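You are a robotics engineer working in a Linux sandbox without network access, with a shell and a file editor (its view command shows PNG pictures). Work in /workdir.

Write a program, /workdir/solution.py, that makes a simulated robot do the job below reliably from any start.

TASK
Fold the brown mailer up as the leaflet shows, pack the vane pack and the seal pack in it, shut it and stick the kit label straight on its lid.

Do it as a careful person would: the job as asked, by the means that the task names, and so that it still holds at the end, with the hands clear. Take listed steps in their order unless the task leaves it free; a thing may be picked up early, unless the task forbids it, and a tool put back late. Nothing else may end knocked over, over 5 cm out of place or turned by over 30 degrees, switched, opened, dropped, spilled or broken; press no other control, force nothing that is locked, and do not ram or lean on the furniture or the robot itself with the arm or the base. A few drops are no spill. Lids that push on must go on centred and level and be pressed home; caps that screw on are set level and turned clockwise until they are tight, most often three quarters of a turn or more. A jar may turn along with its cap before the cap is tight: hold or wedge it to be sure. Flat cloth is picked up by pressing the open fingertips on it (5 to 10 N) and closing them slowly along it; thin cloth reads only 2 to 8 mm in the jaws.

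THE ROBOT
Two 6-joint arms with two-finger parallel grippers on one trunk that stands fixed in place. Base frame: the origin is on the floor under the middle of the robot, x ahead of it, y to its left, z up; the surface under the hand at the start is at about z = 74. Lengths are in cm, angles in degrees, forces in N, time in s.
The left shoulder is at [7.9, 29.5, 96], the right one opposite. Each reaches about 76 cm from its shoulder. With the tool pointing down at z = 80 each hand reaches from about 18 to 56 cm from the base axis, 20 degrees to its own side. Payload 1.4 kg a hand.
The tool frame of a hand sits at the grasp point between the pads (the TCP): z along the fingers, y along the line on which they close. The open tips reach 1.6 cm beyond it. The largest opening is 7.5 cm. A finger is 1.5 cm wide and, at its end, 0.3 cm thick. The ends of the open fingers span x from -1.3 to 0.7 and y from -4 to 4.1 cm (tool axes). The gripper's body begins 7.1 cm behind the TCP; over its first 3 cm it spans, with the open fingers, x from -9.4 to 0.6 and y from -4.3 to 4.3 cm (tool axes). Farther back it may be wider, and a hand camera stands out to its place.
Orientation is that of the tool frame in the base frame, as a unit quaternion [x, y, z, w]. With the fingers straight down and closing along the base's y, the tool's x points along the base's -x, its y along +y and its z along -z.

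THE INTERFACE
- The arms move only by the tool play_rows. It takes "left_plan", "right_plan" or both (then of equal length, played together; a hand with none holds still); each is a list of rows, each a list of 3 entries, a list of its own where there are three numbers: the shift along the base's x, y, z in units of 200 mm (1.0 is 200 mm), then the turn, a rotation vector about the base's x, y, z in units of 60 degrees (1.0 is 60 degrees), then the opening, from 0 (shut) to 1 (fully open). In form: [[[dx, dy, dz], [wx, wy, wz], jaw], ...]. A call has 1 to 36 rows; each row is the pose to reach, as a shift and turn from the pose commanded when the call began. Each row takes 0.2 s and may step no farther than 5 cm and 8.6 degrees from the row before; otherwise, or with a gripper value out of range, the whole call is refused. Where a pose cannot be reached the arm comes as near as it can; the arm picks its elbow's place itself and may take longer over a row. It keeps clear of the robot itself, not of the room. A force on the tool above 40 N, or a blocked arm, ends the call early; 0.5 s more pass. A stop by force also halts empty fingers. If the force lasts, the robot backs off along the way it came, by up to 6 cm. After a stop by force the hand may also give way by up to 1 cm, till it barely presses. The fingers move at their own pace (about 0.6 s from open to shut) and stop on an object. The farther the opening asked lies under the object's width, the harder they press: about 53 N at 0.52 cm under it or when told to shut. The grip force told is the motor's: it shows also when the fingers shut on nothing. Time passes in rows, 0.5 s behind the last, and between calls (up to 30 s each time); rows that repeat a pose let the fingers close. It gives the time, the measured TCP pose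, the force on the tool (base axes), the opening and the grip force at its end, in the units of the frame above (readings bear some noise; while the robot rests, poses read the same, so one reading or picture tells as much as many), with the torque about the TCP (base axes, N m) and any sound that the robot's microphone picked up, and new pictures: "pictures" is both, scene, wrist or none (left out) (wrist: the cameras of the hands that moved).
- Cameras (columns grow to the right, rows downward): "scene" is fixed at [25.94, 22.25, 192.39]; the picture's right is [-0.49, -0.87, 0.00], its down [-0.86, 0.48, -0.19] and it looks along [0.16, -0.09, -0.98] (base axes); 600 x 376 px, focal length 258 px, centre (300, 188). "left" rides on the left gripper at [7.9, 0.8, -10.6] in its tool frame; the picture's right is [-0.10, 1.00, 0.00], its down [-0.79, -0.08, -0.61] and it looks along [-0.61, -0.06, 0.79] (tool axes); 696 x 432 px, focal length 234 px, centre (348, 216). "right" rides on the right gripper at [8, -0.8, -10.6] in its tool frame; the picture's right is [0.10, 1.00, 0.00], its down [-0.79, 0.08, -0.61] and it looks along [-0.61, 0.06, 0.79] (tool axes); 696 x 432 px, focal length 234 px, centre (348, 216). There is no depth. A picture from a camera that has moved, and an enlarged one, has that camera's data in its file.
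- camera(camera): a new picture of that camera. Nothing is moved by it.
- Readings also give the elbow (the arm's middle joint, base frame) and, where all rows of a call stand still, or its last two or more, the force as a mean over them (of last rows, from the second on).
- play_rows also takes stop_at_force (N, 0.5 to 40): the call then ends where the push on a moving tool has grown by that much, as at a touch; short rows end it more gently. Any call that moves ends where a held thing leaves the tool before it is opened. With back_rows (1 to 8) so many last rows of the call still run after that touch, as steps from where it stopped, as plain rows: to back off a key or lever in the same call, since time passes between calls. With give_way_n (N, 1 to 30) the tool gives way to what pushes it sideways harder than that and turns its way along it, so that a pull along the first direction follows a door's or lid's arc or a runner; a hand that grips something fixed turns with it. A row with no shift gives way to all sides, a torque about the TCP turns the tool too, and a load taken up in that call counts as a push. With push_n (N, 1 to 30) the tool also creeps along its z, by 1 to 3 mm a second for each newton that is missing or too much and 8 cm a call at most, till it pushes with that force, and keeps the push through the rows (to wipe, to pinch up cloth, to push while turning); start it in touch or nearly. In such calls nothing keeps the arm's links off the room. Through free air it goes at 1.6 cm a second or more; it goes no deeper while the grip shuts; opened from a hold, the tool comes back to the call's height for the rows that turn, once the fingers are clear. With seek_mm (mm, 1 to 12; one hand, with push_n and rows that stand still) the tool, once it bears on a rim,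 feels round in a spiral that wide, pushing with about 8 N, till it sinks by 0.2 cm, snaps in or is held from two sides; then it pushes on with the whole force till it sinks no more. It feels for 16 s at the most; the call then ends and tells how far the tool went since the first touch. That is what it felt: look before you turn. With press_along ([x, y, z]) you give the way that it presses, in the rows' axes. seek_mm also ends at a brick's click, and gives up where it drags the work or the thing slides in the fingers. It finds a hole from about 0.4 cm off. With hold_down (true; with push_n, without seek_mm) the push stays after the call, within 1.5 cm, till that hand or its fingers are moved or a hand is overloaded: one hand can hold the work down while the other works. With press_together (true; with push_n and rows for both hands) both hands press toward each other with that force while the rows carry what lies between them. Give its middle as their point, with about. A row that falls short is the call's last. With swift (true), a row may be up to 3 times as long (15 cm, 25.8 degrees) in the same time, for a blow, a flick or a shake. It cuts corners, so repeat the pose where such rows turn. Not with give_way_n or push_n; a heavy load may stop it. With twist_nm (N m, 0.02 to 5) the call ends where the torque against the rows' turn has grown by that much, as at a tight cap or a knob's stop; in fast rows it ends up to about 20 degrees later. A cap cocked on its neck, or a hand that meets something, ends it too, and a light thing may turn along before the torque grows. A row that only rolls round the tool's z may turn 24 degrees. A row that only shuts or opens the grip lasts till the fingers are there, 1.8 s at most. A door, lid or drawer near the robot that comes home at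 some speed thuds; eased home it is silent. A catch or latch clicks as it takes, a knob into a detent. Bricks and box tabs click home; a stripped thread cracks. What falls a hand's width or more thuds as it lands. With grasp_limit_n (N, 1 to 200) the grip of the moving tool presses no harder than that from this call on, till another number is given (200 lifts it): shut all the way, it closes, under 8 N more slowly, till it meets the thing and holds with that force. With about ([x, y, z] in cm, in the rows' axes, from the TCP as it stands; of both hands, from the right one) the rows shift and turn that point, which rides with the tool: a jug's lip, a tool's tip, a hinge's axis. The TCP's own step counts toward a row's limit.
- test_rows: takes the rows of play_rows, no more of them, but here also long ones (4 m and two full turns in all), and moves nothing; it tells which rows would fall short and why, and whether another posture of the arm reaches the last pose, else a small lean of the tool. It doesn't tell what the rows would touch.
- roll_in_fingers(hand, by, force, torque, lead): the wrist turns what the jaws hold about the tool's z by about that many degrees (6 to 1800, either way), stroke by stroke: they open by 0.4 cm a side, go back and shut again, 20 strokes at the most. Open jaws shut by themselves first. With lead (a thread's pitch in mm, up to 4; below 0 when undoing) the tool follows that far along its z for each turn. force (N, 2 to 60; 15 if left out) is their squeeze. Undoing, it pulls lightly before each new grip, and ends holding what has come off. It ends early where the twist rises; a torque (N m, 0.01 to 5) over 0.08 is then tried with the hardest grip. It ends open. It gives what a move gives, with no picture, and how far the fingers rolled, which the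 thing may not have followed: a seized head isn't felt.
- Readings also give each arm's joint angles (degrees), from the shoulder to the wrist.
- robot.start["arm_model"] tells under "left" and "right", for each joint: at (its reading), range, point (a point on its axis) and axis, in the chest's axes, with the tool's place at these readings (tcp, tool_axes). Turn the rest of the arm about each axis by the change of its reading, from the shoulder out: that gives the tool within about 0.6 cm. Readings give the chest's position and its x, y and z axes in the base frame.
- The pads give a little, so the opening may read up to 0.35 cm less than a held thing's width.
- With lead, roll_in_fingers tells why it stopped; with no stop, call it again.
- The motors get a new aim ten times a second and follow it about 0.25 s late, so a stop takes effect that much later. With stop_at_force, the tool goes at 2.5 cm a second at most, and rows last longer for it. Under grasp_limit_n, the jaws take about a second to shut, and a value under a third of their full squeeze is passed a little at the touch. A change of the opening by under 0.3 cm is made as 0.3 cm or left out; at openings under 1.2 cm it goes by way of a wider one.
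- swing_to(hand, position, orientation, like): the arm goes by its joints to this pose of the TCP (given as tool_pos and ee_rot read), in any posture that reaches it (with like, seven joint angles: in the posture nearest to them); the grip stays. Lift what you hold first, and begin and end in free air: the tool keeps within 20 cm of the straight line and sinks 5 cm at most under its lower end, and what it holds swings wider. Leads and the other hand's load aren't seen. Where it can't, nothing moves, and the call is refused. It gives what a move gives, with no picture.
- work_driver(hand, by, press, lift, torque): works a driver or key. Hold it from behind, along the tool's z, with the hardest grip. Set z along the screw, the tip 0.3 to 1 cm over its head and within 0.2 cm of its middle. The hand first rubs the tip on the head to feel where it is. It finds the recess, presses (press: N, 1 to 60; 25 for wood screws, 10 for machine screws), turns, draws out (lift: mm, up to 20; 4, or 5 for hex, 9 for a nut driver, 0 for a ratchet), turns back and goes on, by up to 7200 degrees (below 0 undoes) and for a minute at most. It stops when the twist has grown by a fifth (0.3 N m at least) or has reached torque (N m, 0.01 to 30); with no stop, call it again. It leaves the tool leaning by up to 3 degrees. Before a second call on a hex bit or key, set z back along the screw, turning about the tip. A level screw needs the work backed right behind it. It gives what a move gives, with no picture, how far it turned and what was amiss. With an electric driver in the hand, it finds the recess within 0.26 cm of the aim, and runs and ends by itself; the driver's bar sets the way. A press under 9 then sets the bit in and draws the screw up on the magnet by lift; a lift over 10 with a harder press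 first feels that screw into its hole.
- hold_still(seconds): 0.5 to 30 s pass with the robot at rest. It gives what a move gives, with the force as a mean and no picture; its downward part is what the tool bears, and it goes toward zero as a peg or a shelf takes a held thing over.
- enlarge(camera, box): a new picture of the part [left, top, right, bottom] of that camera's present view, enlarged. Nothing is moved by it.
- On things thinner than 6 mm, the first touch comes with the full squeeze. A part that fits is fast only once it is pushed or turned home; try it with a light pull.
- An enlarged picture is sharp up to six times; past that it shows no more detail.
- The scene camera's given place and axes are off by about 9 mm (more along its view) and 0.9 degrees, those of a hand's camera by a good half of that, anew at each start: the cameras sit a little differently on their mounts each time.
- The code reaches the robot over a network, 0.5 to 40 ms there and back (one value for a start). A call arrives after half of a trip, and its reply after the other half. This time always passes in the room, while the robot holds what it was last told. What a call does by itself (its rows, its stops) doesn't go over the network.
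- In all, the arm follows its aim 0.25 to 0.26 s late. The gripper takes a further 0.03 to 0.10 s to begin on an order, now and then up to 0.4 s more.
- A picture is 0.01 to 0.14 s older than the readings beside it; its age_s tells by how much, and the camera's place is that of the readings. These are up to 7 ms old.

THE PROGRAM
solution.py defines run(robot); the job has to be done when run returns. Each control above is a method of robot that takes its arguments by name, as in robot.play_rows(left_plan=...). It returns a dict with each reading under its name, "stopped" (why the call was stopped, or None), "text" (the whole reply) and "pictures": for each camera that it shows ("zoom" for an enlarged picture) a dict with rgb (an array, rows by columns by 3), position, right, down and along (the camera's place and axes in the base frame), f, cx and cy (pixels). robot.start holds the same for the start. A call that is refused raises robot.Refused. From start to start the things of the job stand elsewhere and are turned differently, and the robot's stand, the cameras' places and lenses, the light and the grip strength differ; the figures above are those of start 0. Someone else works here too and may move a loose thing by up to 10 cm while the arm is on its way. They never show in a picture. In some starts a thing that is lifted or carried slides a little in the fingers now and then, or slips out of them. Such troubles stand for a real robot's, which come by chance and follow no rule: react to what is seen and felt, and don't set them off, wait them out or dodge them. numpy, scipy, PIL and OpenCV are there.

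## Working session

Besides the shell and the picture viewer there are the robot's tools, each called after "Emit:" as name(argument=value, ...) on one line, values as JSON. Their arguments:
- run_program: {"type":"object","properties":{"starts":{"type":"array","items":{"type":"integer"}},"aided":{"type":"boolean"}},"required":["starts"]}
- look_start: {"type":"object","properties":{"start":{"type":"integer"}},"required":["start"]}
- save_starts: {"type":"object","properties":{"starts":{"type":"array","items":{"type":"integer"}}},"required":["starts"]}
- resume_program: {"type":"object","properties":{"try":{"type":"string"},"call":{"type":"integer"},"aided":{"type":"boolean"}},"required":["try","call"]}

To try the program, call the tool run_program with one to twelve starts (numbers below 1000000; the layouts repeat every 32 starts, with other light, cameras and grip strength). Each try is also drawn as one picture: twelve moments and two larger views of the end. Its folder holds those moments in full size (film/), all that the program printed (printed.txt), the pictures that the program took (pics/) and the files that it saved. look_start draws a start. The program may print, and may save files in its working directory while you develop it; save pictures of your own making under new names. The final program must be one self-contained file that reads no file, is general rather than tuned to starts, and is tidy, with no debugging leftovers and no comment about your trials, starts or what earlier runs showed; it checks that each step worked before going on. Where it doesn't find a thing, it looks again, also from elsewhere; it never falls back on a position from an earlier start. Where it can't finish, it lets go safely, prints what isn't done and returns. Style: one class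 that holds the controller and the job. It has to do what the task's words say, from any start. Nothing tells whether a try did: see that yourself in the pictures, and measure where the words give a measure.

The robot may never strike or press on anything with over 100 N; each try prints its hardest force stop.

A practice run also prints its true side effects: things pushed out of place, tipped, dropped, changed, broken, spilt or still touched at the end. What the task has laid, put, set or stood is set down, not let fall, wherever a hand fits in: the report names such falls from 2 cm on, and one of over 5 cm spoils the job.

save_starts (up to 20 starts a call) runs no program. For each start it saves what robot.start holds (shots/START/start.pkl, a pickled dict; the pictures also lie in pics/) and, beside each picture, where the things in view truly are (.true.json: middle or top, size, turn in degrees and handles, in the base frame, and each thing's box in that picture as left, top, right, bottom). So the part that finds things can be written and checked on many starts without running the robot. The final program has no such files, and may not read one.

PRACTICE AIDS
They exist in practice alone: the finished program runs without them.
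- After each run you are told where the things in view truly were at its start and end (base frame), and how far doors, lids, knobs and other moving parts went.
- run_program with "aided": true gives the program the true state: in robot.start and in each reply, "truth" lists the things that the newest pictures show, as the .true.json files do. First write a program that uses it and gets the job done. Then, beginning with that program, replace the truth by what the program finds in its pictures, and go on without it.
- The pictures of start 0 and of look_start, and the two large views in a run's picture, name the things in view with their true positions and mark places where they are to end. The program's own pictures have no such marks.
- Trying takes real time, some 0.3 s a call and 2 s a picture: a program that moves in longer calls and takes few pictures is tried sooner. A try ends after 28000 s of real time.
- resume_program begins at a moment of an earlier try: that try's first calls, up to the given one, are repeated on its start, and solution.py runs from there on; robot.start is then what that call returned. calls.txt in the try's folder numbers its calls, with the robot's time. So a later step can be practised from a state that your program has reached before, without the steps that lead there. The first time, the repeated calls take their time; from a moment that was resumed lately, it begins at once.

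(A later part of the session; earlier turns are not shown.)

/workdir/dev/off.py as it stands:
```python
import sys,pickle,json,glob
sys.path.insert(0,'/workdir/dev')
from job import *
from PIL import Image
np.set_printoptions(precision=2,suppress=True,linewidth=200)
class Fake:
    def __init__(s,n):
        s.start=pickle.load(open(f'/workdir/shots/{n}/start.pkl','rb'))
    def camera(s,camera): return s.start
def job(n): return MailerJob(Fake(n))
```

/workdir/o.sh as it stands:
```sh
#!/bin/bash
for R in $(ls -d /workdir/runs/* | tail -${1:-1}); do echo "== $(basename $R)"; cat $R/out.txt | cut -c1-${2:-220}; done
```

Emit:
resume_program(try="035_start5", call=115, aided=true)

```text
start 5: the program ran to its end; ended at 284 s after 55 calls; force stops 0; side effects: none; picture: runs/067_start5/film.png
truly, at the start (base frame, cm): brown mailer middle [38.9, -1.4, 74.1], turned -93.0 degrees; vane pack middle [37.3, 35.7, 74.9], turned -81.0 degrees; brown mailer inside top [39.3, -1.4, 74.3], turned -93.0 degrees; seal pack middle [53.7, 22.4, 74.8], turned 74.0 degrees; kit label middle [55.7, -31.2, 81.5], turned -119.0 degrees; brown mailer right front ear middle [29.1, -13.2, 74.1], turned to -0.0 degrees (shut 90.0, open 0.0); brown mailer right outer wall middle [38.3, -14.4, 74.1], turned to 0.0 degrees (shut 90.0, open 0.0); brown mailer right wall top middle [38.2, -18.0, 74.1], turned to 0.0 degrees (shut 90.0, open 0.0); brown mailer front wall middle [29.6, -0.9, 74.1], turned to 0.0 degrees (shut 90.0, open 0.0); brown mailer right inner wall middle [38.0, -21.5, 74.1], turned to 0.0 degrees (shut 90.0, open 0.0); brown mailer right back ear middle [47.6, -14.0, 74.1], turned to 0.0 degrees (shut 90.0, open 0.0); brown mailer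 back wall middle [48.3, -1.8, 74.1], turned to -0.0 degrees (shut 90.0, open 0.0); brown mailer left front ear middle [30.2, 11.3, 74.1], turned to -0.0 degrees (shut 90.0, open 0.0); brown mailer left outer wall middle [39.5, 11.7, 74.1], turned to 0.0 degrees (shut 90.0, open 0.0); brown mailer right lid wing middle [57.1, -13.3, 74.1], turned to 0.0 degrees (shut 90.0, open 0.0); brown mailer lid middle [57.5, -2.2, 74.1], turned to -0.0 degrees (shut 90.0, open 0.0)
truly, at the end (base frame, cm): brown mailer middle [36.6, 0.0, 74.2], turned -1.0 degrees; vane pack middle [28.5, 54.1, 74.9], turned -180.0 degrees; brown mailer inside top [36.6, 0.4, 74.3], turned -1.0 degrees; seal pack middle [39.8, 54.2, 74.8], turned 0.0 degrees; kit label middle [55.7, -31.2, 81.5], turned -119.0 degrees; brown mailer tuck flap middle [37.1, 27.5, 74.2], turned to -0.0 degrees (shut 90.0, open 0.0); brown mailer back wall middle [36.7, 9.4, 74.2], turned to -0.1 degrees (shut 90.0, open 0.0); brown mailer lid middle [36.9, 18.7, 74.2], turned to 0.0 degrees (shut 90.0, open 0.0); brown mailer left lid wing middle [25.8, 18.9, 74.2], turned to 0.3 degrees (shut 90.0, open 0.0); brown mailer right lid wing middle [48.0, 18.6, 74.2], turned to 0.3 degrees (shut 90.0, open 0.0); brown mailer left back ear middle [24.5, 9.5, 74.2], turned to 0.2 degrees (shut 90.0, open 0.0); brown mailer right back ear middle [49.0, 9.1, 74.2], turned to 0.2 degrees (shut 90.0, open 0.0); brown mailer left outer wall middle [23.5, 0.3, 74.2], turned to 0.0 degrees (shut 90.0, open 0.0); brown mailer right outer wall middle [49.7, -0.2, 74.2], turned to -0.0 degrees (shut 90.0, open 0.0); brown mailer left wall top middle [19.9, 0.3, 74.2], turned to 0.2 degrees (shut 90.0, open 0.0); brown mailer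 right wall top middle [53.3, -0.3, 74.2], turned to 0.2 degrees (shut 90.0, open 0.0)
truly, parts that move: brown mailer right front ear turns from 90 (shut) to 0 (open) degrees: -0 at the start, -0 to -0 on the way, 0 at the end; brown mailer right outer wall turns from 90 (shut) to 0 (open) degrees: 0 at the start, 0 to 0.1 on the way, -0 at the end; brown mailer right wall top turns from 90 (shut) to 0 (open) degrees: 0 at the start, 0 to 0.4 on the way, 0.2 at the end; brown mailer front wall turns from 90 (shut) to 0 (open) degrees: 0 at the start, 0 to 13.3 on the way, -0 at the end; brown mailer right inner wall turns from 90 (shut) to 0 (open) degrees: 0 at the start, 0 to 0 on the way, -0 at the end; brown mailer right back ear turns from 90 (shut) to 0 (open) degrees: 0 at the start, 0 to 0.2 on the way, 0.2 at the end; brown mailer back wall turns from 90 (shut) to 0 (open) degrees: -0 at the start, -0.1 to 1.4 on the way, -0.1 at the end; brown mailer left front ear turns from 90 (shut) to 0 (open) degrees: -0 at the start, -0 to 0.1 on the way, 0 at the end
```

```bash
cd /workdir; ./o.sh 1 170; cat src/g_fold.py
```

```text
== 067_start5
[36.6 -0.1 -1. ] [36.35 -0.12 -0.59]
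(9.5, -3) [ -2.91 -12.45   0.12] [ -2.86 -12.29   1.84] front wall 11.0 [36.6  0.  -1. ]
(9.5, -8) [ -2.9  -12.54   0.17] [ -2.88 -12.38   1.79] front wall 11.2 [36.6  0.  -1. ]
(12, -3) [ -2.76 -12.41   0.13] [ -2.76 -12.23   1.82] front wall 12.6 [36.6  0.  -1. ]
(12, -8) [ -2.96 -12.4    0.12] [ -2.96 -12.25   1.79] front wall 12.2 [36.6  0.  -1. ]
(14, -5) [ -2.96 -12.32   0.13] [ -2.89 -12.13   1.79] front wall 13.3 [36.6  0.  -1. ]
(12, 2) [ -2.58 -12.33   0.14] [ -2.59 -12.18   1.82] front wall 12.2 [36.6  0.1 -1. ]
(9.5, -3) [-0.36 30.27  0.01] [-0.26 30.12  1.75] tuck flap 11.8 [36.6  0.  -1. ]
(9.5, -8) [-0.34 30.41  0.04] [-0.29 30.25  1.76] tuck flap 12.2 [36.6  0.  -1. ]
(12, -3) [-0.38 30.26  0.02] [-0.26 30.13  1.65] tuck flap 13.2 [36.6  0.  -1. ]
(12, -8) [-0.19 30.28  0.06] [-0.13 30.12  1.8 ] tuck flap 13.9 [36.6  0.  -1. ]
(14, -5) [-0.32 30.23  0.  ] [-0.2  30.05  1.7 ] tuck flap 14.5 [36.6  0.  -1. ]
(12, 2) [-0.45 30.24  0.02] [-0.34 30.09  1.57] tuck flap 12.7 [36.6  0.  -1. ]
real 113 cpu 2

    # ------------------------------------------------------------------ folding

    @staticmethod
    def spring(angle, length):
        """The moment (N cm) with which a crease of some length resists being folded to an angle."""
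        return 0.046 * length * min(angle, 0.48 * angle + 5)

    def plane(self, outward, along, camera, aside=0.0):
        """A maker of poses in the upright plane that leads from the box at a heading, `along` to its left.

        The flat of the fingers faces the box, the camera is to the plane's left (1) or right (-1), and
        the hand leans toward the camera by `aside`. The maker takes the place (out, up) of the point of
        the fingers that touches, how far the hand tilts outward, the force (out, up), and how far that
        point lies from the fingers' end.
        """
        origin, axes = self.box_frame()
        out = axes @ (*polar(outward), 0)
        left = np.cross(UP, out)
        upright = turn(*-camera * aside * out) @ axes @ tool_axes(outward - 90 * camera)

        def at(place, tilt, force=(0, 0), up=0.0, jaw=0.0, face=1):
            tilted = turn(*tilt * left)
            touch = origin + along * left + place[0] * out + place[1] * UP
            tip = touch + tilted @ (face * (0.3 + 0.21 * up) * out - up * UP)
            return self.pose(tip, tilted @ upright, jaw, force[0] * out + force[1] * UP)
        return at

    def hold(self, **poses):
        """Press the mailer to the table."""
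        self.move(step=0.7, **{hand: [pose._replace(force=np.zeros(3)), pose] for hand, pose in poses.items()})

    def withdraw(self, hand, distance):
        """Draw a hand back along its fingers."""
        pose = self.goal[hand]
        self.move(step=2, **{hand: [self.shifted(pose, 0), self.shifted(pose, -distance * pose.axes[:, 2])]})

    def hinge(self, name):
        """A point of a panel's crease and the axis about which it folds, in the base frame."""
        panel = PANELS[name]
        point, axes = self.on_panel(panel.parent, (*panel.crease, CARD / 2))
        return point, axes @ (panel.outward[1], -panel.outward[0], 0)

    def bear(self, hand, name, bent, angle, seconds):
        """Hold a panel at an angle until its crease has taken a set; `bent` gives the hand's pose for an angle."""
        if self.rehearsal is not None:
            return
        point, axis = self.hinge(name)
        aim = angle
        for pause in (0.5, 0.5, 0.1 * seconds, 0.2 * seconds, 0.3 * seconds):
            self.wait(pause)
            got, wanted = (np.cross(axis, tip - point) for tip in (self.fingertip(hand), self.tip_of(bent(angle))))
            aim = np.clip(aim + heading((got @ wanted, np.cross(got, wanted) @ axis)), angle - 30, angle + 25)
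            self.move(step=0.5, **{hand: bent(aim)})
            self.note(f'bear {aim:.0f}', hand)
        self.wait(0.4 * seconds)

    @staticmethod
    def chain_end(crease, widths, angles):
        """Where (out, up) a row of panels ends when each is bent by an angle against the one before."""
        return (crease, 0) + sum(polar(angle, width) for angle, width in zip(np.cumsum(angles), widths))

    def lag(self, hand):
        """How far a fingertip is from where it should be: it runs ahead when nothing bears its force."""
        return 0 if self.rehearsal is not None else np.linalg.norm(self.fingertip(hand) - self.tip_of(self.goal[hand]))

    def pry(self, hand, at, edge, width, length):
        """Raise a flat panel's free edge by friction, so far that it stays off the table; return whether it did.

        The push grows slowly, since a fingertip that jerks over the table hops on to the card.
        """
        def bent(angle, press, off=0.0):
            return at((edge - width + off, 0) + polar(angle, width), -3 - 0.3 * angle,
                      polar(angle + 90, self.spring(angle, length) / width) - polar(angle, press))

        self.move(step=0.5, **{hand: [at((edge + 0.8, 0.2), -3, (0, -2.5))] + [
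            at((edge + 0.8 * max(1 - push / 4, 0), 0.2), -3, (-push, -2.5)) for push in np.arange(0.5, 9, 0.5)]})
        self.note('caught', hand)
        if self.lag(hand) < 2:
            self.move(step=0.7, **{hand: [bent(angle, 9.5) for angle in np.linspace(4.5, 45, 10)]})
            self.wait(4)
        self.note('pried', hand, cam=hand)
        if self.lag(hand) > 2.5:
            self.move(step=1, **{hand: [self.shifted(self.goal[hand], 3 * UP), at((edge + 1.5, 3), -3)]})
            return False
        self.move(step=1, **{hand: [bent(32, 7), bent(20, 3), bent(16, 0, 1.5), at((edge + 1.5, 3), -3)]})
        return True

    def fold_pose(self, at, crease, radius, length, angle, tilt):
        """The fingertip on the outer face of a panel that is bent to an angle."""
        return at((crease, CARD / 2) + polar(angle, radius) + polar(angle - 90, CARD / 2), tilt,
                  (polar(angle + 90) - polar(angle, 0.2)) * self.spring(angle, length) / radius)

    def raise_lid(self):
        """Pry the flap up, pinch it and draw the lid upright, taut, so that it is the back wall that bends."""
        at = self.plane(90, 0, 1, 10)
        on_lid, on_bottom = (self.box_pose((0, y, CARD), 0, (0, -40), force=-18 * UP) for y in (16, 3))
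        self.travel(left=at((31.3, 2), -3), right=self.shifted(on_lid, 2 * UP))
        self.hold(right=on_lid)
        self.pry('left', at, 30.4, 5.8, 16.4)
        self.move(right=[self.shifted(on_lid, 2 * UP), self.shifted(on_bottom, 2 * UP)])
        self.hold(right=on_bottom)

        def drawn(angle, pull=10, jaw=0.0, beyond=0.0):
            end = self.chain_end(6.15, (6.5, 14.7 + beyond), (angle, 0.2 * angle))
            force = polar(1.15 * angle, pull) + polar(1.15 * angle + 90, self.spring(angle, 19) / 21 * (pull > 0))
            return at(end, min(90 - 1.2 * angle, 60), force, jaw=jaw, face=0)

        self.move(step=1.5, left=[at((33, 2.5), 60, jaw=0.45, face=0), at((31, 2.1), 60, jaw=0.45, face=0), at((27.4, 2), 60, jaw=0.45, face=0)])
        self.note('around', 'left')
        self.move(dwell=4, left=self.goal['left']._replace(jaw=0.0))
        self.note('pinched', 'left')
        self.move(step=1.5, left=[drawn(angle) for angle in range(10, 41, 10)])
        self.note('40', 'left', 'right')
        self.move(step=1.5, left=[drawn(angle) for angle in range(50, 71, 10)])
        self.wait(6)
        self.note('70', 'left', 'right')
        self.move(step=1.5, left=[drawn(60, 6), drawn(50, 3), drawn(40, 0)])
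        self.move(dwell=2, left=drawn(40, 0, 0.6))
        self.move(left=drawn(40, 0, 0.6, 6))
        self.note('let go', 'left')

    def raise_back_wall(self):
        """Reach in under the lid and over-fold the back wall."""
        at = self.plane(90, 0, 1, 10)
        on_bottom = self.box_pose((0, -3.5, CARD), 0, (0, -52), force=-18 * UP)
        self.move(left=[at((30, 10), 60), at((28, 3), 68)], right=[self.shifted(self.goal['right'], 2 * UP), self.shifted(on_bottom, 2 * UP)])
        self.hold(right=on_bottom)

        def bent(angle, share=1.0):
            return self.fold_pose(at, 6.15, 4.8, 19 * share, angle, np.clip(140 - angle, 25, 68))

        self.move(step=2, left=[at((16, 2), 68)])
        self.move(step=1, left=[at((11, 2), 68), bent(45, 0.5)])
        self.note('under', 'left')
        self.move(step=0.8, left=[bent(angle) for angle in range(55, 86, 10)])
        self.move(step=0.8, left=[bent(angle) for angle in range(95, 150, 9)])
        self.bear('left', 'back', bent, 148, 25)
        self.move(step=1.2, left=[bent(angle, (angle - 85) / 80) for angle in range(135, 84, -10)] + [at((12, 6), 50), at((18, 12), 30)])
        self.note('done', 'left')
        self.withdraw('right', 10)
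        self.model['back'][0], self.model['flap'][0] = 88, 12

    def raise_front_wall(self):
        """Pry the front wall up and over-fold it."""
        at, leant = self.plane(-90, -2.6, -1, 20), self.plane(-90, -1, -1, 33)
        hold = self.box_pose((4.7, 3, CARD), 180, (40, -17), force=(0, -4, -16))
        self.travel(left=at((13.6, 2), -3), right=self.shifted(hold, 2 * UP))
        self.hold(right=hold)
        if not self.pry('left', at, 12.65, 6.5, 19):
            raise RuntimeError('pry')
        self.note('pry', 'left', 'right')

        def bent(angle, share=1.0):
            return self.fold_pose(leant, 6.15, 5, 19 * share, angle, np.interp(angle, (75, 120), (22, 35)))

        self.move(step=1, left=[at((13.5, 2.2), 12, up=1.5)] + [
            at((6.15, 0) + polar(angle, 6.5), tilt, polar(angle + 90, 0.14 * (angle - 20)) - polar(angle, press), up=1.5)
            for angle, tilt, press in ((20, 12, 3), (20, 12, 8), (30, 12, 8), (40, 12, 6), (50, 14, 4), (60, 17, 3), (70, 20, 2))])
        self.note('70', 'left', 'right')
        self.move(step=0.8, left=[bent(angle) for angle in range(79, 110, 10)])
        self.note('109', 'left', 'right')
        self.move(step=0.8, left=[bent(angle) for angle in range(119, 150, 10)])
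        self.bear('left', 'front', bent, 148, 25)
        self.move(step=1.2, left=[bent(angle, (angle - 85) / 80) for angle in range(135, 84, -10)] + [at((9, 6), 20), at((9, 10), 10)])
        self.note('done', 'left')
        self.withdraw('right', 10)
        self.model['front'][0] = 88
```

```bash
cd /workdir; cat src/a_head.py src/b_motion.py
```

```text
"""Fold a roll-end mailer, pack two packs in it, shut it and label it, with two soft arms.

Lengths are in cm, angles in degrees and forces in N. Box axes: x along the front wall, y from the
front wall toward the lid, z up, with the origin on the table under the middle of the bottom.
"""
from collections import namedtuple

import cv2
import numpy as np
from scipy.ndimage import distance_transform_edt, map_coordinates, minimum_filter
from scipy.sparse.csgraph import dijkstra
from scipy.spatial import KDTree
from scipy.spatial.transform import Rotation

TABLE = 74.0
CARD = 0.3
HANDS = ('left', 'right')
SIDE = {'left': 1, 'right': -1}
OTHER = {'left': 'right', 'right': 'left'}
DOWN = np.diag([-1.0, 1.0, -1.0])
UP = np.array([0.0, 0.0, 1.0])

PACKS = {'seal pack': (7.0, 5.2, 1.7), 'vane pack': (5.8, 4.6, 1.8)}
LABEL = (10.0, 7.6, 7.5)
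FEEDER = (12.0, 11.8, 7.5)
ROOM_CORNER, ROOM_SIZE = np.array([0, -70, TABLE]), (90, 145, 40)

# The arm: links from the shoulder outward, joint limits, stiffness (N m / rad) and the lag by friction.
SHOULDER, UPPER_ARM, FOREARM = (2.0, 0, 0), (0, 0, 26.4), (-6.0, 0, 24.5)
WRIST, GRIPPER = (0, 0, 7.39), (4.39, 0, 16.63)
JOINT_LOW = np.array([-140, -88, 24, -88, -88, -118])
JOINT_HIGH = np.array([140, 118, 175, 88, 88, 118])
STIFFNESS = np.array([80.0, 80, 80, 12, 14, 10])
FRICTION = np.array([0.15, 0.33, 0.2, 0.28, 0.19, 0.21])
USUAL_POSTURE = np.array([0.0, 30, 100, 50, 0, 0])
JAW_SPAN = 7.5
FINGER_END = 1.6

# Balls (x, y, z, radius; tool axes) that enclose a finger and the rest of a hand.
FINGER_BALLS = np.array([(0, 0, 0.8, 0.8), (-1.2, 0, -2, 1.7), (-3, 0, -5, 2.7)])
HAND_BALLS = np.array([(-2.5, 0, -10, 4.3), (-6.5, 0, -10, 4.3), (8, 0, -10.6, 2.5), (3.5, 0, -12, 2),
                       (-4.4, 0, -16.6, 5)])

# A place for a hand: TCP, tool axes, opening (0 to 1) and the force that the fingertip exerts.
Pose = namedtuple('Pose', 'point axes jaw force')

# A panel of the flat blank: the panel it hangs on, a point of its crease, the direction from the
# crease to its free edge, and its outline.
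Panel = namedtuple('Panel', 'parent crease outward outline')


def blank_panels():
    """The panels of the mailer, each after the one that it hangs on."""
    def both(half):
        return half + [(-x, y) for x, y in half[::-1]]

    panels = {
        'bottom': Panel(None, None, None, both([(9.8, -6.15), (9.8, 6.15)])),
        'front': Panel('bottom', (0, -6.15), (0, -1),
                       both([(0.4, -11.6), (1.1, -12.65), (9.5, -12.65), (9.5, -6.15)])),
        'back': Panel('bottom', (0, 6.15), (0, 1), both([(9.5, 6.15), (9.5, 12.65)])),
        'lid': Panel('back', (0, 12.65), (0, 1), both([(8.7, 12.65), (8.7, 24.6)])),
        'flap': Panel('lid', (0, 24.6), (0, 1), both([(8.2, 24.6), (8.2, 28.2), (7.55, 29.75), (6.0, 30.4)])),
    }
    ear = [(9.5, 6.4), (14.85, 6.4), (15.25, 6.85), (15.25, 10.85), (12.7, 12.2), (9.5, 12.4)]
    wing = [(8.7, 12.85), (9.9, 13.25), (11.4, 14.05), (12.8, 15.6), (14.25, 17.85), (14.25, 21.9), (8.7, 23.9)]
    for side, sign in SIDE.items():
        for name, parent, outline in (
                ('front ear', 'front', [(x, -y) for x, y in ear]),
                ('back ear', 'back', ear),
                ('wing', 'lid', wing),
                ('outer', 'bottom', [(9.8, -6.27), (16.32, -6.27), (16.32, 6.27), (9.8, 6.27)]),
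                ('top', side + ' outer', [(16.32, -5.87), (17, -5.87), (17, 5.87), (16.32, 5.87)]),
                ('inner', side + ' top', [(17, -5.85), (23.3, -5.55), (23.3, 5.55), (17, 5.85)])):
            outline = [(-sign * x, y) for x, y in outline]
            panels[f'{side} {name}'] = Panel(parent, (outline[0][0], 0), (-sign, 0), outline)
    return panels


PANELS = blank_panels()

# Where a fingertip can take the card along (right half): near a panel's corner the table rubs least.
PRESS_SPOTS = ((7, -3.5), (7, 3.5), (7.8, -10.7), (7.8, 10.7), (7, 14.5), (12.4, -9), (12.4, 9), (14, -4), (14, 4))


def lineage(name):
    """A panel and all those between it and the bottom."""
    return [name] + lineage(PANELS[name].parent) if PANELS[name].parent else []


def turn(x=0.0, y=0.0, z=0.0):
    """The rotation matrix of a rotation vector."""
    return cv2.Rodrigues(np.radians([x, y, z], dtype=float))[0]


def turn_of(matrix):
    """The rotation vector of a rotation matrix."""
    return np.degrees(Rotation.from_matrix(matrix).as_rotvec())


def wrap(angle, period=360):
    return (angle + period / 2) % period - period / 2


def heading(vector):
    return np.degrees(np.arctan2(vector[1], vector[0]))


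def polar(angle, length=1.0):
    return length * np.array([np.cos(np.radians(angle)), np.sin(np.radians(angle))])


def tool_axes(roll=0.0, lean=(0, 0)):
    """Fingers down and rolled about the vertical, then the hand's body leant toward (x, y)."""
    return turn(-lean[1], lean[0]) @ turn(z=roll) @ DOWN


class MailerJob:
    """The controller of the two arms, the vision, and the steps of the job."""

    def __init__(self, robot):
        self.robot = robot
        self.readings = robot.start
        chest = np.array(robot.start['chest position'], float)
        self.mount = {hand: chest + (6, 30 * SIDE[hand], 0) for hand in HANDS}
        # What is estimated from pictures: the box's (x, y, yaw), each crease's angle, the scene camera's
        # error, and for each arm its joint offsets, base shift and camera error.
        self.model = {name: np.zeros(1) for name in PANELS}
        self.model.update(box=np.array([40.0, 0, 0]), scene=np.zeros(6), left=np.zeros(15), right=np.zeros(15))
        self.sent = {hand: self.read_pose(hand) for hand in HANDS}
        self.goal = {hand: Pose(*self.sent[hand], self.opening(hand) / JAW_SPAN, np.zeros(3)) for hand in HANDS}
        self.slack = {hand: np.zeros(6) for hand in HANDS}
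        self.sag = {hand: np.zeros(6) for hand in HANDS}
        self.aim = {hand: self.inverse(hand, *self.sent[hand]) for hand in HANDS}
        self.edges = self.edge_samples()
        self.surface = self.surface_samples()
        self.things = {}
        self.backdrop = np.zeros(ROOM_SIZE[:2], bool)
        self.rehearsal = None
        self.table_tint = 1.0
        self.map_room()

    # ------------------------------------------------------------------ kinematics

    def forward(self, hand, joints):
        """The TCP and tool axes of a posture, and a point and the axis of each joint."""
        swivel = turn(z=joints[0])
        upper, fore, link = (swivel @ turn(y=pitch) for pitch in np.cumsum(joints[1:4]))
        shoulder = self.mount[hand] + swivel @ SHOULDER
        elbow = shoulder + upper @ UPPER_ARM
        wrist = elbow + fore @ FOREARM
        centre = wrist + link @ WRIST
        axes = link @ turn(x=joints[4]) @ turn(z=joints[5])
        pivots = np.array([self.mount[hand], shoulder, elbow, wrist, centre, centre])
        spindles = np.array([UP, swivel[:, 1], swivel[:, 1], swivel[:, 1], link[:, 0], axes[:, 2]])
        return centre + axes @ GRIPPER, axes, pivots, spindles

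    def inverse(self, hand, point, axes):
        """The posture that puts the tool at a pose; the arm is stretched if that is too far."""
        centre = point - axes @ GRIPPER - self.mount[hand]
        swivel = heading(centre)
        local = turn(z=-swivel) @ axes
        pitch = heading((local[2, 2], local[0, 2])) % 360
        swing = -np.degrees(np.arcsin(np.clip(local[1, 2], -1, 1)))
        roll = heading((turn(y=pitch) @ turn(x=swing)).T @ local[:, 0])
        wrist = np.array([centre[2], np.hypot(*centre[:2]) - SHOULDER[0]]) - polar(pitch, WRIST[2])
        upper, fore = np.linalg.norm(UPPER_ARM), np.linalg.norm(FOREARM)
        bend = np.degrees(np.arccos(np.clip((wrist @ wrist - upper ** 2 - fore ** 2) / (2 * upper * fore), -1, 1)))
        shoulder = heading(wrist) - heading(polar(bend, fore) + (upper, 0))
        elbow = bend - heading((FOREARM[2], FOREARM[0]))
        return np.array([swivel, shoulder, elbow, pitch - shoulder - elbow, swing, roll])

    def base_shift(self, hand):
        """The shift of an arm's base that goes with its estimated joint offsets."""
        offsets, shift = self.model[hand][:6], self.model[hand][6:9]
        return shift + self.forward(hand, USUAL_POSTURE)[0] - self.forward(hand, USUAL_POSTURE + offsets)[0]

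    def true_pose(self, hand, point, axes):
        """Where the tool truly is when the motors read this pose."""
        point, axes = self.forward(hand, self.inverse(hand, point, axes) + self.model[hand][:6])[:2]
        return point + self.base_shift(hand), axes

    def posture(self, hand, pose):
        """The joint aims that put the tool truly at a pose while the fingertip exerts its force."""
        joints = self.inverse(hand, pose.point - self.base_shift(hand), pose.axes)
        point, axes, pivots, spindles = self.forward(hand, joints)
        torques = np.cross(spindles, point + FINGER_END * axes[:, 2] - pivots) @ pose.force / 100
        return joints - self.model[hand][:6] + np.degrees(torques / STIFFNESS)

    def margin(self, hand, pose):
        """How many degrees the nearest joint stays off its limit at a pose; below 0 is out of reach."""
        joints = self.posture(hand, pose)
        return min((joints - JOINT_LOW).min(), (JOINT_HIGH - joints).min())

    def balls(self, hand, pose):
        """The centres and radii of balls that enclose a hand, its wrist motor and its forearm at a pose."""
        spread = np.array([0, pose.jaw * JAW_SPAN / 2, 0, 0])
        balls = np.vstack([FINGER_BALLS + spread, FINGER_BALLS - spread, HAND_BALLS])
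        pivots, spindles = self.forward(hand, self.inverse(hand, pose.point, pose.axes))[2:]
        motor, forearm = pivots[4] - 6.3 * spindles[4], np.linspace(pivots[3], pivots[2], 4)[:3]
        return np.vstack([pose.point + balls[:, :3] @ pose.axes.T, motor, forearm]), np.r_[balls[:, 3], 3.8, [4.5] * 3]

    @staticmethod
    def gap(first, second):
        """The room between two sets of balls."""
        return (np.linalg.norm(first[0][:, None] - second[0], axis=2) - first[1][:, None] - second[1]).min()

    def ease(self, hand, pose, card=None):
        """How well a pose can be taken, in cm: the least of its joint margin / 3 and its room to other things.

        `card` is a tree of points of the mailer that the hand has to keep clear of, too.
        """
        centres, radii = self.balls(hand, pose)
        room = self.room_at(centres)
        if card is not None:
            room = np.minimum(room, card.query(centres)[0])
        return min(self.margin(hand, pose) / 3, (room - radii).min())

    # ------------------------------------------------------------------ readings and poses

    def read_pose(self, hand):
        return (np.array(self.readings[hand + '_tool_pos'], float),
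                Rotation.from_quat(self.readings[hand + '_ee_rot']).as_matrix())

    def opening(self, hand):
        return self.readings[hand + '_grip_width']

    def fingertip(self, hand):
        """The true place of the point midway between the ends of the fingers."""
        point, axes = self.true_pose(hand, *self.read_pose(hand))
        return point + FINGER_END * axes[:, 2]

    def box_frame(self):
        x, y, yaw = self.model['box']
        return np.array([x, y, TABLE]), turn(z=yaw)

    def in_box(self, point):
        origin, axes = self.box_frame()
        return (point - origin) @ axes

    @staticmethod
    def pose(tip, axes, jaw=0.0, force=(0, 0, 0), on=(0, 0)):
        """The pose that brings the point `on` (tool x, y) at the fingers' end to `tip`."""
        return Pose(np.asarray(tip, float) - axes @ (*on, FINGER_END), axes, jaw, np.asarray(force, float))

    @staticmethod
    def tip_of(pose):
        return pose.point + FINGER_END * pose.axes[:, 2]

    def box_pose(self, tip, roll=0.0, lean=(0, 0), jaw=0.0, force=(0, 0, 0), on=(0, 0)):
        """A pose given in the box's axes."""
        origin, axes = self.box_frame()
        return self.pose(origin + axes @ tip, axes @ tool_axes(roll, lean), jaw, axes @ force, on)

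    def carried(self, pose, box):
        """The pose that lies as this one does to the box, once the box is at (x, y, yaw)."""
        origin, axes = self.box_frame()
        spin = turn(z=box[2]) @ axes.T
        return Pose((*box[:2], TABLE) + spin @ (pose.point - origin), spin @ pose.axes, pose.jaw, spin @ pose.force)

    @staticmethod
    def shifted(pose, shift):
        """The pose moved by a shift, and exerting no force."""
        return pose._replace(point=pose.point + shift, force=np.zeros(3))

    # ------------------------------------------------------------------ motion

    def move(self, step=3.0, dwell=0, **paths):
        """Lead one or both hands along straight lines through lists of poses, `step` cm a row at most."""
        paths = {hand: [path] if isinstance(path, Pose) else path for hand, path in paths.items()}
        if self.rehearsal is not None:
            self.rehearsal += [(hand, pose) for hand, path in paths.items() for pose in path]
            self.goal.update({hand: path[-1] for hand, path in paths.items()})
            return
        rows = {hand: [self.goal[hand]] for hand in paths}
        for index in range(max(map(len, paths.values()))):
            legs = {hand: (rows[hand][-1], path[min(index, len(path) - 1)]) for hand, path in paths.items()}
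            swings = {hand: turn_of(end.axes @ start.axes.T) for hand, (start, end) in legs.items()}
            count = max(max(np.linalg.norm(end.point - start.point) / step,
                            np.linalg.norm(swings[hand]) / min(7.0, 3 + 3 * step),
                            np.linalg.norm(end.force - start.force) / (3 + 4 * step),
                            1) for hand, (start, end) in legs.items())
            for share in np.linspace(0, 1, int(np.ceil(count - 1e-6)) + 1)[1:]:
                for hand, (start, end) in legs.items():
                    rows[hand].append(Pose(start.point + share * (end.point - start.point),
                                           turn(*share * swings[hand]) @ start.axes,
                                           start.jaw + share * (end.jaw - start.jaw),
                                           start.force + share * (end.force - start.force)))
        self.play({hand: poses[1:] + poses[-1:] * dwell for hand, poses in rows.items()})

    def play(self, rows):
        """Send true poses to the motors, in as many calls as they need."""
        if min(self.margin(hand, pose) for hand, poses in rows.items() for pose in poses[-1:]) < -4:
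            raise RuntimeError('a pose is out of reach')
        aims = self.spaced({hand: [self.motor_aim(hand, pose) for pose in poses] for hand, poses in rows.items()})
        while any(aims.values()):
            plans = {hand: [[((point - self.sent[hand][0]) / 20).tolist(),
                             (turn_of(axes @ self.sent[hand][1].T) / 60).tolist(), float(np.clip(jaw, 0, 1))]
                            for point, axes, jaw in aims[hand][:36]] for hand in aims}
            count = min(next((index for index, row in enumerate(plan) if np.linalg.norm(row[1]) > 2.7), len(plan))
                        for plan in plans.values())
            self.readings = self.robot.play_rows(**{hand + '_plan': plan[:count] for hand, plan in plans.items()})
            if self.readings['stopped'] or 'out of reach' in self.readings['text']:
                self.stand_where_stopped()
                raise RuntimeError(f'a move was cut short ({self.readings["stopped"] or "out of reach"})')
            for hand in aims:
                self.sent[hand] = aims[hand][count - 1][:2]
                aims[hand] = aims[hand][count:]
        self.goal.update({hand: poses[-1] for hand, poses in rows.items()})

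    def motor_aim(self, hand, pose):
        """What to command next for a pose: each joint is led by its friction, in the way that it moves."""
        joints = self.posture(hand, pose) + self.sag[hand]
        self.slack[hand] = np.clip(self.slack[hand] + 2 * (joints - self.aim[hand]), -FRICTION, FRICTION)
        self.aim[hand] = joints
        return *self.forward(hand, np.clip(joints + self.slack[hand], JOINT_LOW, JOINT_HIGH))[:2], pose.jaw

    def trim(self, *hands):
        """In free air, make up for what the joints' readings still lack."""
        self.wait(0.5)
        for hand in hands:
            lack = self.posture(hand, self.goal[hand]) - self.inverse(hand, *self.read_pose(hand))
            self.sag[hand] = np.clip(self.sag[hand] + lack, -1, 1)
        self.move(dwell=1, **{hand: self.goal[hand] for hand in hands})

    def spaced(self, aims):
        """The same aims, with rows put in wherever one would step too far."""
        rows = {hand: [(*self.sent[hand], self.goal[hand].jaw)] for hand in aims}
        for ends in zip(*aims.values()):
            legs = [(rows[hand][-1], end, turn_of(end[1] @ rows[hand][-1][1].T)) for hand, end in zip(aims, ends)]
            count = 1 + int(max(max(np.linalg.norm(end[0] - start[0]) / 4.8, np.linalg.norm(swing) / 8.3)
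                                for start, end, swing in legs))
            for share in np.arange(1, count + 1) / count:
                for hand, (start, end, swing) in zip(aims, legs):
                    rows[hand].append((start[0] + share * (end[0] - start[0]),
                                       turn(*share * swing) @ start[1], end[2]))
        return {hand: poses[1:] for hand, poses in rows.items()}

    def wait(self, seconds):
        if self.rehearsal is None:
            self.readings = self.robot.hold_still(seconds=seconds)

    def stand_where_stopped(self):
        """After a stop the robot takes the measured poses as the commanded ones; so does the program."""
        for hand in HANDS:
            self.sent[hand] = self.read_pose(hand)
            self.goal[hand] = Pose(*self.true_pose(hand, *self.sent[hand]), self.goal[hand].jaw, np.zeros(3))

    def route(self, hand, start, end, other, load=0.0):
        """The cost and the poses of the best way through free air; `other` is the other hand's balls.

        The way runs by the joints between places over or behind its two ends. `load` is the radius of a held thing.
        """
        def retreats(pose):
            shifts = [UP * height for height in (4, 10, 18, 27)] + [-pose.axes[:, 2] * way for way in (6, 14)]
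            return [self.shifted(pose, shift) for shift in shifts]

        card = KDTree(self.card_points())
        stops = [start, end, self.home(hand)] + retreats(start) + retreats(end)
        postures = [np.clip(self.inverse(hand, *stop[:2]), JOINT_LOW + 3, JOINT_HIGH - 3) for stop in stops]

        def leg(first, last):
            count = 1 + int(max(np.linalg.norm(stops[last].point - stops[first].point) / 3.5,
                                np.abs(postures[last] - postures[first]).max() / 12))
            jaw = max(start.jaw, end.jaw) if first and last != 1 else stops[int(first > 0)].jaw
            return [Pose(*self.forward(hand, joints)[:2], jaw, np.zeros(3))
                    for joints in np.linspace(postures[first], postures[last], count + 1)[1:]]

        def toll(pose):
            centres, radii = self.balls(hand, pose)
            centres, radii = np.vstack([centres, pose.point]), np.r_[radii, load]
            room = np.minimum.reduce([self.room_at(centres), card.query(centres)[0], centres[:, 2] - TABLE + 1.5])
            return 1 + max(3 - min((room - radii).min(), self.gap((centres, radii), other) - 3), 0) ** 3

        costs = np.array([[np.linalg.norm(last.point - first.point) / 4 + 1 for last in stops] for first in stops])
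        legs = {}
        while True:
            lengths, before = dijkstra(costs, indices=0, return_predecessors=True)
            way = [1]
            while way[0]:
                way.insert(0, before[way[0]])
            pairs = list(zip(way, way[1:]))
            if all(pair in legs for pair in pairs):
                return lengths[1], [pose for pair in pairs for pose in legs[pair]][:-1] + [end]
            for pair in set(pairs) - set(legs):
                legs[pair] = leg(*pair)
                costs[pair] = 1 + sum(map(toll, legs[pair]))

    def travel(self, load=0.0, **ends):
        """Bring one or both hands to poses in free air, clear of each other and of all things."""
        if self.rehearsal is not None:
            self.move(**ends)
            return
        options = []
        for order in dict.fromkeys((tuple(ends), tuple(ends)[::-1])):
            places, paths, total = dict(self.goal), {}, 0
            for hand in order:
                other = OTHER[hand]
                cost, paths[hand] = self.route(hand, places[hand], ends[hand], self.balls(other, places[other]), load)
                places[hand], total = ends[hand], total + cost
            options.append((total, paths))
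        paths = min(options, key=lambda option: option[0])[1]
        self.sag.update({hand: np.zeros(6) for hand in ends})
        gaps = [self.gap(*(self.balls(hand, ([self.goal[hand]] + paths.get(hand, []))[:count + 1][-1]) for hand in HANDS))
                for count in range(1 + max(map(len, paths.values())))]
        if min(gaps) >= min(gaps[0], gaps[-1], 6):
            self.move(step=4.5, **paths)
        else:
            for hand, path in paths.items():
                self.move(step=4.5, **{hand: path})

    def home(self, hand):
        """The pose in which a hand is out of the scene camera's view of the work."""
        return self.pose((27, 44 * SIDE[hand], TABLE + 24), DOWN, self.goal[hand].jaw)

    def park(self, *hands):
        self.travel(**{hand: self.home(hand) for hand in hands or HANDS})
```

```bash
cd /workdir; cat src/e_slide.py src/harness.py dev/chk.py; cat ed.py
```

```text
    # ------------------------------------------------------------------ sliding the mailer

    def is_flat(self, name):
        return all(self.model[part][0] < 5 for part in lineage(name))

    def look(self, *hands):
        """Fit the box's place, and the lean of the lid, anew; return how far the box was off."""
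        before = self.model['box'].copy()
        flat = [name for name in PANELS if self.is_flat(name)]
        pictures = [self.picture('scene', self.box_frame()[0], 66)] + [self.picture(hand) for hand in hands]
        self.matched = self.fit(pictures, {'box': (1, 1, 3)}, (2.0, 1.0, 0.5, 0.3), flat)
        if 'back' not in flat:
            self.fit(pictures, {'back': 8}, (3, 2, 1, 0.5))
        return np.linalg.norm((self.model['box'] - before) * (1, 1, 0.2))

    def card_points(self):
        """Points all over the mailer as it stands."""
        return self.placed(self.panel_frames(), *self.surface)

    def card_room(self, boxes):
        """How far the mailer would be from other things at each of an array of places (x, y, yaw)."""
        local = self.in_box(self.placed(self.panel_frames(), self.edges[0][::3], self.edges[2][::3]))
        flat = (boxes[..., 0] + 1j * boxes[..., 1])[..., None] + \
            np.exp(1j * np.radians(boxes[..., 2:])) * (local[:, 0] + 1j * local[:, 1])
        return self.room_at(np.stack([flat.real, flat.imag, np.broadcast_to(local[:, 2] + TABLE, flat.shape)], -1)).min(-1)

    def next_stop(self, goal):
        """The end of the next straight slide on the best way for the mailer to a goal."""
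        pitch, middle = np.array([2, 2, 7.5]), np.array([8, 16, 0])
        cells = np.moveaxis(np.indices((17, 33, 48)), 0, -1)
        boxes = goal + (cells - middle) * pitch
        remote = np.maximum(np.abs(boxes[..., :2] - (39, 0)) - (5, 9), 0).sum(-1)
        toll = 1 + 6 * np.maximum(2.5 - self.card_room(boxes), 0) ** 2 + (remote / 5) ** 2
        to_go = np.full(toll.shape, np.inf)
        to_go[tuple(middle)] = 0
        cross = np.abs(np.indices((3, 3, 3)) - 1).sum(0) <= 1
        for _ in range(90):
            to_go = np.minimum(to_go, toll + minimum_filter(to_go, footprint=cross, mode='wrap'))
        moves = boxes - self.model['box']
        moves[..., 2] = wrap(moves[..., 2])
        near = np.abs(moves[..., 2]) <= 55
        start = (self.model['box'] - goal) / pitch + middle
        line = start + np.linspace(0.1, 1, 12)[:, None, None] * moves[near] / pitch
        effort = map_coordinates(toll, np.moveaxis(line, -1, 0), order=1, mode='grid-wrap').mean(0)
        return self.model['box'] + moves[near][(to_go[near] + (effort - 0.6) * np.abs(moves[near] / pitch).sum(1)).argmin()]

    def press_poses(self, hand, box):
        """For spots on the flat card, the easiest way to press there while the box goes to a place.

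        Each is (ease, the pose now, the pose at the end).
        """
        origin, axes = self.box_frame()
        spots = [(x * way, y) for x, y in PRESS_SPOTS for way in (-1, 1)]
        options = []
        for spot in spots:
            tip, ways = origin + axes @ (*spot, CARD), []
            home = heading(self.mount[hand] - tip)
            for roll, aside, lean in ((0, -25, 20), (0, -10, 34), (-35, -10, 34), (0, -60, 25), (-35, 30, 25), (35, 30, 25)):
                first = self.pose(tip, tool_axes(roll * SIDE[hand], polar(home + aside * SIDE[hand], lean)))
                last = self.pose(self.tip_of(self.carried(first, box)), first.axes)
                ease = min(self.ease(hand, first), self.ease(hand, last), 2 - 0.01 * len(ways))
                ways.append((ease, first, last))
            options.append(max(ways, key=lambda way: way[0]))
        return options

    def press_pair(self, box):
        """The best two poses, left and right, in which to slide the mailer to a place, and their ease."""
        options = [[(ease, first, [self.balls(hand, pose) for pose in (first, last)])
                    for ease, first, last in self.press_poses(hand, box)] for hand in HANDS]
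        pairs = []
        for left_ease, left, left_balls in options[0]:
            for right_ease, right, right_balls in options[1]:
                ease = min(left_ease, right_ease, *(self.gap(*balls) - 1 for balls in zip(left_balls, right_balls)))
                merit = (ease + 3 * min(ease - 0.8, 0) + 0.2 * min(np.linalg.norm(left.point - right.point), 29)
                         - 0.1 * np.linalg.norm((left.point + right.point) / 2 - self.box_frame()[0]))
                pairs.append((merit, dict(left=left, right=right), ease))
        return max(pairs, key=lambda pair: pair[0])[1:]

    def slide(self, goal):
        """Press a fingertip of each hand on the mailer and slide it straight to a place, or part of the way."""
        for share in (1, 0.65, 0.35):
            box = self.model['box'] + share * (goal - self.model['box'])
            firsts, ease = self.press_pair(box)
            if ease > 0.5:
                break
        self.travel(**{hand: self.shifted(first, 2 * UP) for hand, first in firsts.items()})
        stops, paths = np.linspace(self.model['box'], box, 9), {}
        for hand, first in firsts.items():
            tips = np.array([self.tip_of(self.carried(first, stop)) for stop in stops])
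            ways = np.gradient(tips, axis=0)
            ways /= np.maximum(np.linalg.norm(ways, axis=1, keepdims=True), 0.1)
            paths[hand] = [self.pose(tip, first.axes, force=5.5 * way - 6 * UP) for tip, way in zip(tips, ways)]
        self.move(step=0.6, **{hand: first._replace(force=-6 * UP) for hand, first in firsts.items()})
        self.move(step=1.2, dwell=1, **paths)
        self.move(step=1.2, **{hand: [path[-1]._replace(force=-3 * UP), self.shifted(path[-1], 2 * UP)]
                               for hand, path in paths.items()})
        self.model['box'] = box

    def on_panel(self, name, point):
        """Where a point of the flat blank is now, and the axes of its panel."""
        axes, shift = (frames[list(PANELS).index(name)] for frames in self.panel_frames())
        return shift + axes @ point, axes

    def carry(self, goal):
        """Pinch the flap of the upright lid and take the mailer to a place, or as far as the hand gets."""
        start, stops = self.model['box'], []
        tip, axes = self.on_panel('flap', (0, 27.2, CARD / 2))
        while len(stops) < 12 and np.linalg.norm(wrap(goal - self.model['box'])) > 1:
            stop = self.next_stop(goal)
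            stops += list(np.linspace(self.model['box'], stop, 4)[1:])
            self.model['box'] = stop
        self.model['box'] = start
        options = []
        for hand in HANDS:
            for roll, lean in ((roll, lean) for roll in (0, 180) for lean in (0, -25, 25)):
                grip = self.pose(tip, axes @ turn(z=lean) @ turn(x=90) @ turn(z=roll), 0.8)
                path = [self.shifted(self.carried(grip, stop), UP)._replace(jaw=0.0) for stop in stops]
                eases = np.minimum.accumulate([self.ease(hand, pose) for pose in [grip] + path])
                count = (eases[1:] > 1).sum()
                options.append((count + 0.1 * min(eases[count], 5), hand, grip, path[:count]))
        _, hand, grip, path = max(options, key=lambda option: option[0])
        if not path:
            raise RuntimeError('the lid is out of reach')
        self.travel(**{hand: self.shifted(grip, 5 * axes[:, 1]), OTHER[hand]: self.home(OTHER[hand])})
        self.move(**{hand: [grip, grip._replace(jaw=0.0)]}, dwell=4)
        self.move(step=1.5, dwell=2, **{hand: [self.shifted(self.goal[hand], UP)] + path + [self.shifted(path[-1], -UP)]})
        self.model['box'] = stops[len(path) - 1]
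        self.move(dwell=2, **{hand: self.goal[hand]._replace(jaw=0.8)})
        self.withdraw(hand, 5)
        self.park(hand)

    def slide_to(self, goal):
        """Bring the mailer to a place (x, y, yaw), clear of the other things."""
        for _ in range(10):
            miss = goal - self.model['box']
            if np.linalg.norm(miss[:2]) < 1.2 and abs(wrap(miss[2])) < 4:
                return
            if self.is_flat('back'):
                self.slide(self.next_stop(goal))
            else:
                self.carry(goal)
            self.look()
        raise RuntimeError('the mailer does not follow the fingers')

    def rehearse(self, moves):
        """The (hand, pose) pairs that a function would lead the hands through, without moving them."""
        goal, self.rehearsal = dict(self.goal), []
        moves()
        poses, self.goal, self.rehearsal = self.rehearsal, goal, None
        return poses

    def best_place(self, moves, usual):
        """The place near the usual one where the mailer has room and some moves can be made; None if it is there."""
        poses = self.rehearse(moves)

        def ease_at(box, least):
            ease = self.card_room(box) - 0.5
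            for index, (hand, pose) in enumerate(poses):
                if ease <= least:
                    poses.insert(0, poses.pop(max(index - 1, 0)))
                    break
                ease = min(ease, self.ease(hand, self.carried(pose, box)))
            return ease

        here = self.model['box']
        if abs(wrap(here[2] - usual[2])) < 35 and ease_at(here, 1) > 1:
            return None
        shifts = np.stack(np.meshgrid(range(-8, 9, 2), range(-10, 25, 2), range(-30, 31, 6)), -1).reshape(-1, 3)
        best, best_ease = usual, -9
        for shift in shifts[np.linalg.norm(shifts * (1, 0.8, 0.4), axis=1).argsort()]:
            ease = ease_at(usual + shift, best_ease + 0.2)
            if ease > best_ease + 0.2:
                best, best_ease = usual + shift, ease
            if best_ease > 2.2:
                break
        print('place', best, best_ease)
        return best if best_ease > ease_at(here, -9) + 0.5 else None

    def arrange(self, moves, usual):
        """Slide the mailer to where some moves can be made."""
        place = self.best_place(moves, np.array(usual, float))
        if place is not None:
            self.slide_to(place)

# ---- development harness
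import sys,pickle,base64,traceback,time
from PIL import Image
np.set_printoptions(precision=2,suppress=True,linewidth=200)
class Proxy:
    def __init__(s,r):
        s._r=r; s.start=r.start; s.Refused=r.Refused; s.n=0; s.truth={}; s.log=[]; s.note(r.start)
    def note(s,r):
        for l in r['text'].split('\n'):
            if not l.startswith(('clock','left_','right_','chest','left joints allow','right joints allow','taken','truth','stops so far')) and 'it has an f' not in l and l.strip(): print('   >>',l[:300])
        if r.get('truth'):
            s.seen=[t['name'].replace('brown mailer ','') for t in r['truth']]
            s.truth.update(zip(s.seen,r['truth']))
    def __getattr__(s,k):
        f=getattr(s._r,k)
        def g(**a):
            r=f(**a); s.n+=1; s.note(r); return r
        return g
TN={'front':'front wall','back':'back wall','lid':'lid','flap':'tuck flap'}
for _s in HANDS:
    TN.update({_s+' front ear':_s+' front ear',_s+' back ear':_s+' back ear',_s+' wing':_s+' lid wing',_s+' outer':_s+' outer wall',_s+' top':_s+' wall top',_s+' inner':_s+' inner wall'})
def short(n): return n if ' ' not in n else ''.join(w[0] for w in n.split())
def angles(j,names=None):
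    r=j.robot
    if not r.truth: return ''
    t=r.truth['brown mailer']
    return ' '.join(f"{short(n)}={r.truth[TN[n]]['now']:.0f}"+('' if TN[n] in r.seen else '?') for n in (names or TN) if TN[n] in r.truth and (names or abs(r.truth[TN[n]]['now'])>1))+f" box {t['centre'][:2]} {t['yaw']} tilt {t['tilt']}"
def show(j,tag='',hands=(),cam='scene',names=None):
    if cam: j.robot.camera(camera=cam)
    print(f"{j.readings['clock']:.0f} #{j.robot.n} {tag}",angles(j,names),*[f"{h[0]} {j.in_box(j.fingertip(h))} want {j.in_box(j.goal[h].point+1.6*j.goal[h].axes[:,2])} F {np.array(j.readings[h+'_contact_force'])@j.box_frame()[1]} w {j.opening(h)}" for h in hands])
def overlay(j,pic,name):
    o=pic['rgb'].copy()
    for c in j.faces()[1::2]:
        rim=np.concatenate([np.linspace(a,b,8) for a,b in zip(c,np.roll(c,-1,0))]); u,d=j.project(pic,rim)
        if (d>1).sum()>1: cv2.polylines(o,[np.round((u[d>1]-.5)*8).astype(np.int32)],True,(255,0,0),1,cv2.LINE_AA,3)
    Image.fromarray(o).save(name)
def checkpoint(j,name):
    j.readings=j.robot.hold_still(seconds=0.5)
    st={k:v for k,v in j.__dict__.items() if k not in('robot','readings','edges','room','surface') and not callable(v)}
    for k in('goal',): st[k]={h:tuple(p) for h,p in st[k].items()}
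    pickle.dump((st,j.robot.n,j.robot.truth),open(f'ck_{name}.pkl','wb')); print(f'CHECKPOINT {name} call {j.robot.n} clock {j.readings["clock"]}')
def run(robot):
    sys.stdout=open('out.txt','w',buffering=1); t0=time.time()
    p=Proxy(robot); j=MailerJob(p); j.note=lambda t,*h,**k: j.rehearsal is None and show(j,t,h,**k)
    if STATE:
        st,p.n,tr=pickle.loads(base64.b64decode(STATE)); p.truth=tr|p.truth; p.seen=[]; j.__dict__.update(st); j.goal={h:Pose(*v) for h,v in j.goal.items()}; j.map_room()
    try: experiment(j)
    except Exception: e=sys.exc_info(); print('EXC',repr(e[1])[:200],[(f.name,f.lineno) for f in traceback.extract_tb(e[2])][1:])
    print('real',round(time.time()-t0),'cpu',round(time.process_time()))
def draw_balls(j,name,pic,hands=HANDS):
    o=cv2.resize(pic['rgb'],None,fx=1.5,fy=1.5,interpolation=cv2.INTER_CUBIC)
    for h in hands:
        c,r=j.balls(h,Pose(*j.true_pose(h,*j.read_pose(h)),j.opening(h)/7.5,None)); u,d=j.project(pic,c)
        for a,b,e in zip(u,d,r):
            if b>3: cv2.circle(o,(int(a[0]*1.5),int(a[1]*1.5)),int(1.5*e*pic['f']/b),(255,0,0),1,cv2.LINE_AA)
    Image.fromarray(o).save(name)
def view_pose(j,hand,eye,target):
    eye,target=(j.box_frame()[0]+j.box_frame()[1]@v for v in(eye,target))
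    al=(target-eye)/np.linalg.norm(target-eye); s=SIDE[hand]
    C=np.column_stack([(-.1*s,1,0),(-.79,-.08*s,-.61),(-.61,-.06*s,.79)]); u,_,v=np.linalg.svd(C); C=u@v
    r=np.cross(al,UP+(1e-3,0,0)); r/=np.linalg.norm(r); card=KDTree(j.card_points()); o=[]
    for a in range(0,360,15):
        R=turn(*a*al)@np.column_stack([r,np.cross(al,r),al])@C.T
        p=Pose(eye-R@(7.9,.8*s,-10.6),R,1.0,np.zeros(3)); c,rr=j.balls(hand,p)
        o.append((min(j.ease(hand,p,card),(c[:,2]-rr).min()-TABLE,j.gap((c,rr),j.balls(OTHER[hand],j.goal[OTHER[hand]]))-4,5)-.002*abs(wrap(a)),a,p))
    e,a,p=max(o,key=lambda t:t[0]); print('view ease',round(e,1),'spin',a); return p
import sys,pickle,glob; sys.path.insert(0,'/workdir/dev')
from off import *
from job import *
np.set_printoptions(precision=2,suppress=True,linewidth=200)
def load(run,name,start=5):
    j=job(start); st=pickle.load(open(glob.glob(f'/workdir/runs/{run:03d}_*/ck_{name}.pkl')[0],'rb'))[0]
    j.__dict__.update(st); j.goal={h:Pose(*v) for h,v in j.goal.items()}; j.map_room(); j.note=lambda *a,**k:None
    return j
def setup(j,box=None,**ang):
    if box is not None: j.model['box']=np.array(box,float)
    for k,v in ang.items():
        for n in PANELS:
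            if n==k.replace('_',' ') or n.endswith(' '+k.replace('_',' ')): j.model[n]=np.array([float(v)])
def dense(j,names):
    pts=[];fr=j.panel_frames()
    for i,(n,p) in enumerate(PANELS.items()):
        if n in names:
            o=np.array(p.outline,np.float32); g=np.stack(np.meshgrid(np.arange(-24,24,.5),np.arange(-14,31,.5)),-1).reshape(-1,2)
            g=[(x,y,.15) for x,y in g if cv2.pointPolygonTest(o,(float(x),float(y)),False)>=0]
            pts.append(np.array(g)@fr[0][i].T+fr[1][i])
    return np.concatenate(pts)
def check(j,f,obst=(),verbose=True):
    seq=j.rehearse(f); cur={}; out=[]
    P=dense(j,obst) if obst else None
    for h,p in seq:
        cur[h]=Pose(*j.forward(h,j.posture(h,p)+j.model[h][:6])[:2],p.jaw,p.force); g=j.gap(*[j.balls(k,cur[k]) for k in HANDS]) if len(cur)==2 else 99
        c,r=j.balls(h,p); o=j.gap((c,r),(P,np.zeros(len(P)))) if obst else 99
        out.append((j.margin(h,p),g,(j.room_at(c)-r).min(),o,(c[6:,2]-r[6:]).min()-TABLE))
        if verbose: print(h[0],j.in_box(j.tip_of(p)),'margin gap room card table',np.array(out[-1]),j.posture(h,p).round())
    return np.min(out,0)
import glob
def rep(old,new):
    fs=[f for f in glob.glob('/workdir/src/*.py') if old in open(f).read()]
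    assert len(fs)==1 and open(fs[0]).read().count(old)==1,(old[:60],fs)
    s=open(fs[0]).read(); open(fs[0],'w').write(s.replace(old,new))
def put(text):
    """replace (or append to file given by last use) methods by name"""
    import re
    for m in re.finditer(r'(?ms)^((?:    @staticmethod\n)?    def (\w+)\(.*?)(?=^    @staticmethod|^    def |\Z)',text):
        body,name=m.group(1).rstrip()+'\n',m.group(2)
        for f in sorted(glob.glob('/workdir/src/[a-y]_*.py')):
            s=open(f).read(); k=re.search(r'(?ms)^(?:    @staticmethod\n)?    def '+name+r'\(.*?\n(?=\n    @staticmethod|\n    def |\n+    # ---|\n*\Z)',s)
            if k: open(f,'w').write(s[:k.start()]+body+s[k.end():]); break
        else:
            f=put.file; s=open(f).read().rstrip()+'\n\n'+body; open(f,'w').write(s); print('added',name,'to',f)
put.file='/workdir/src/g_fold.py'
def drop(*names):
    import re
    for name in names:
        for f in sorted(glob.glob('/workdir/src/[a-y]_*.py')):
            s=open(f).read(); k=re.search(r'(?ms)^(?:    @staticmethod\n)?    def '+name+r'\(.*?\n(?=\n    @staticmethod|\n    def |\n+    # ---|\n*\Z)',s)
            if k: open(f,'w').write(s[:k.start()].rstrip('\n')+'\n'+s[k.end():]); break
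        else: print('no',name)
```

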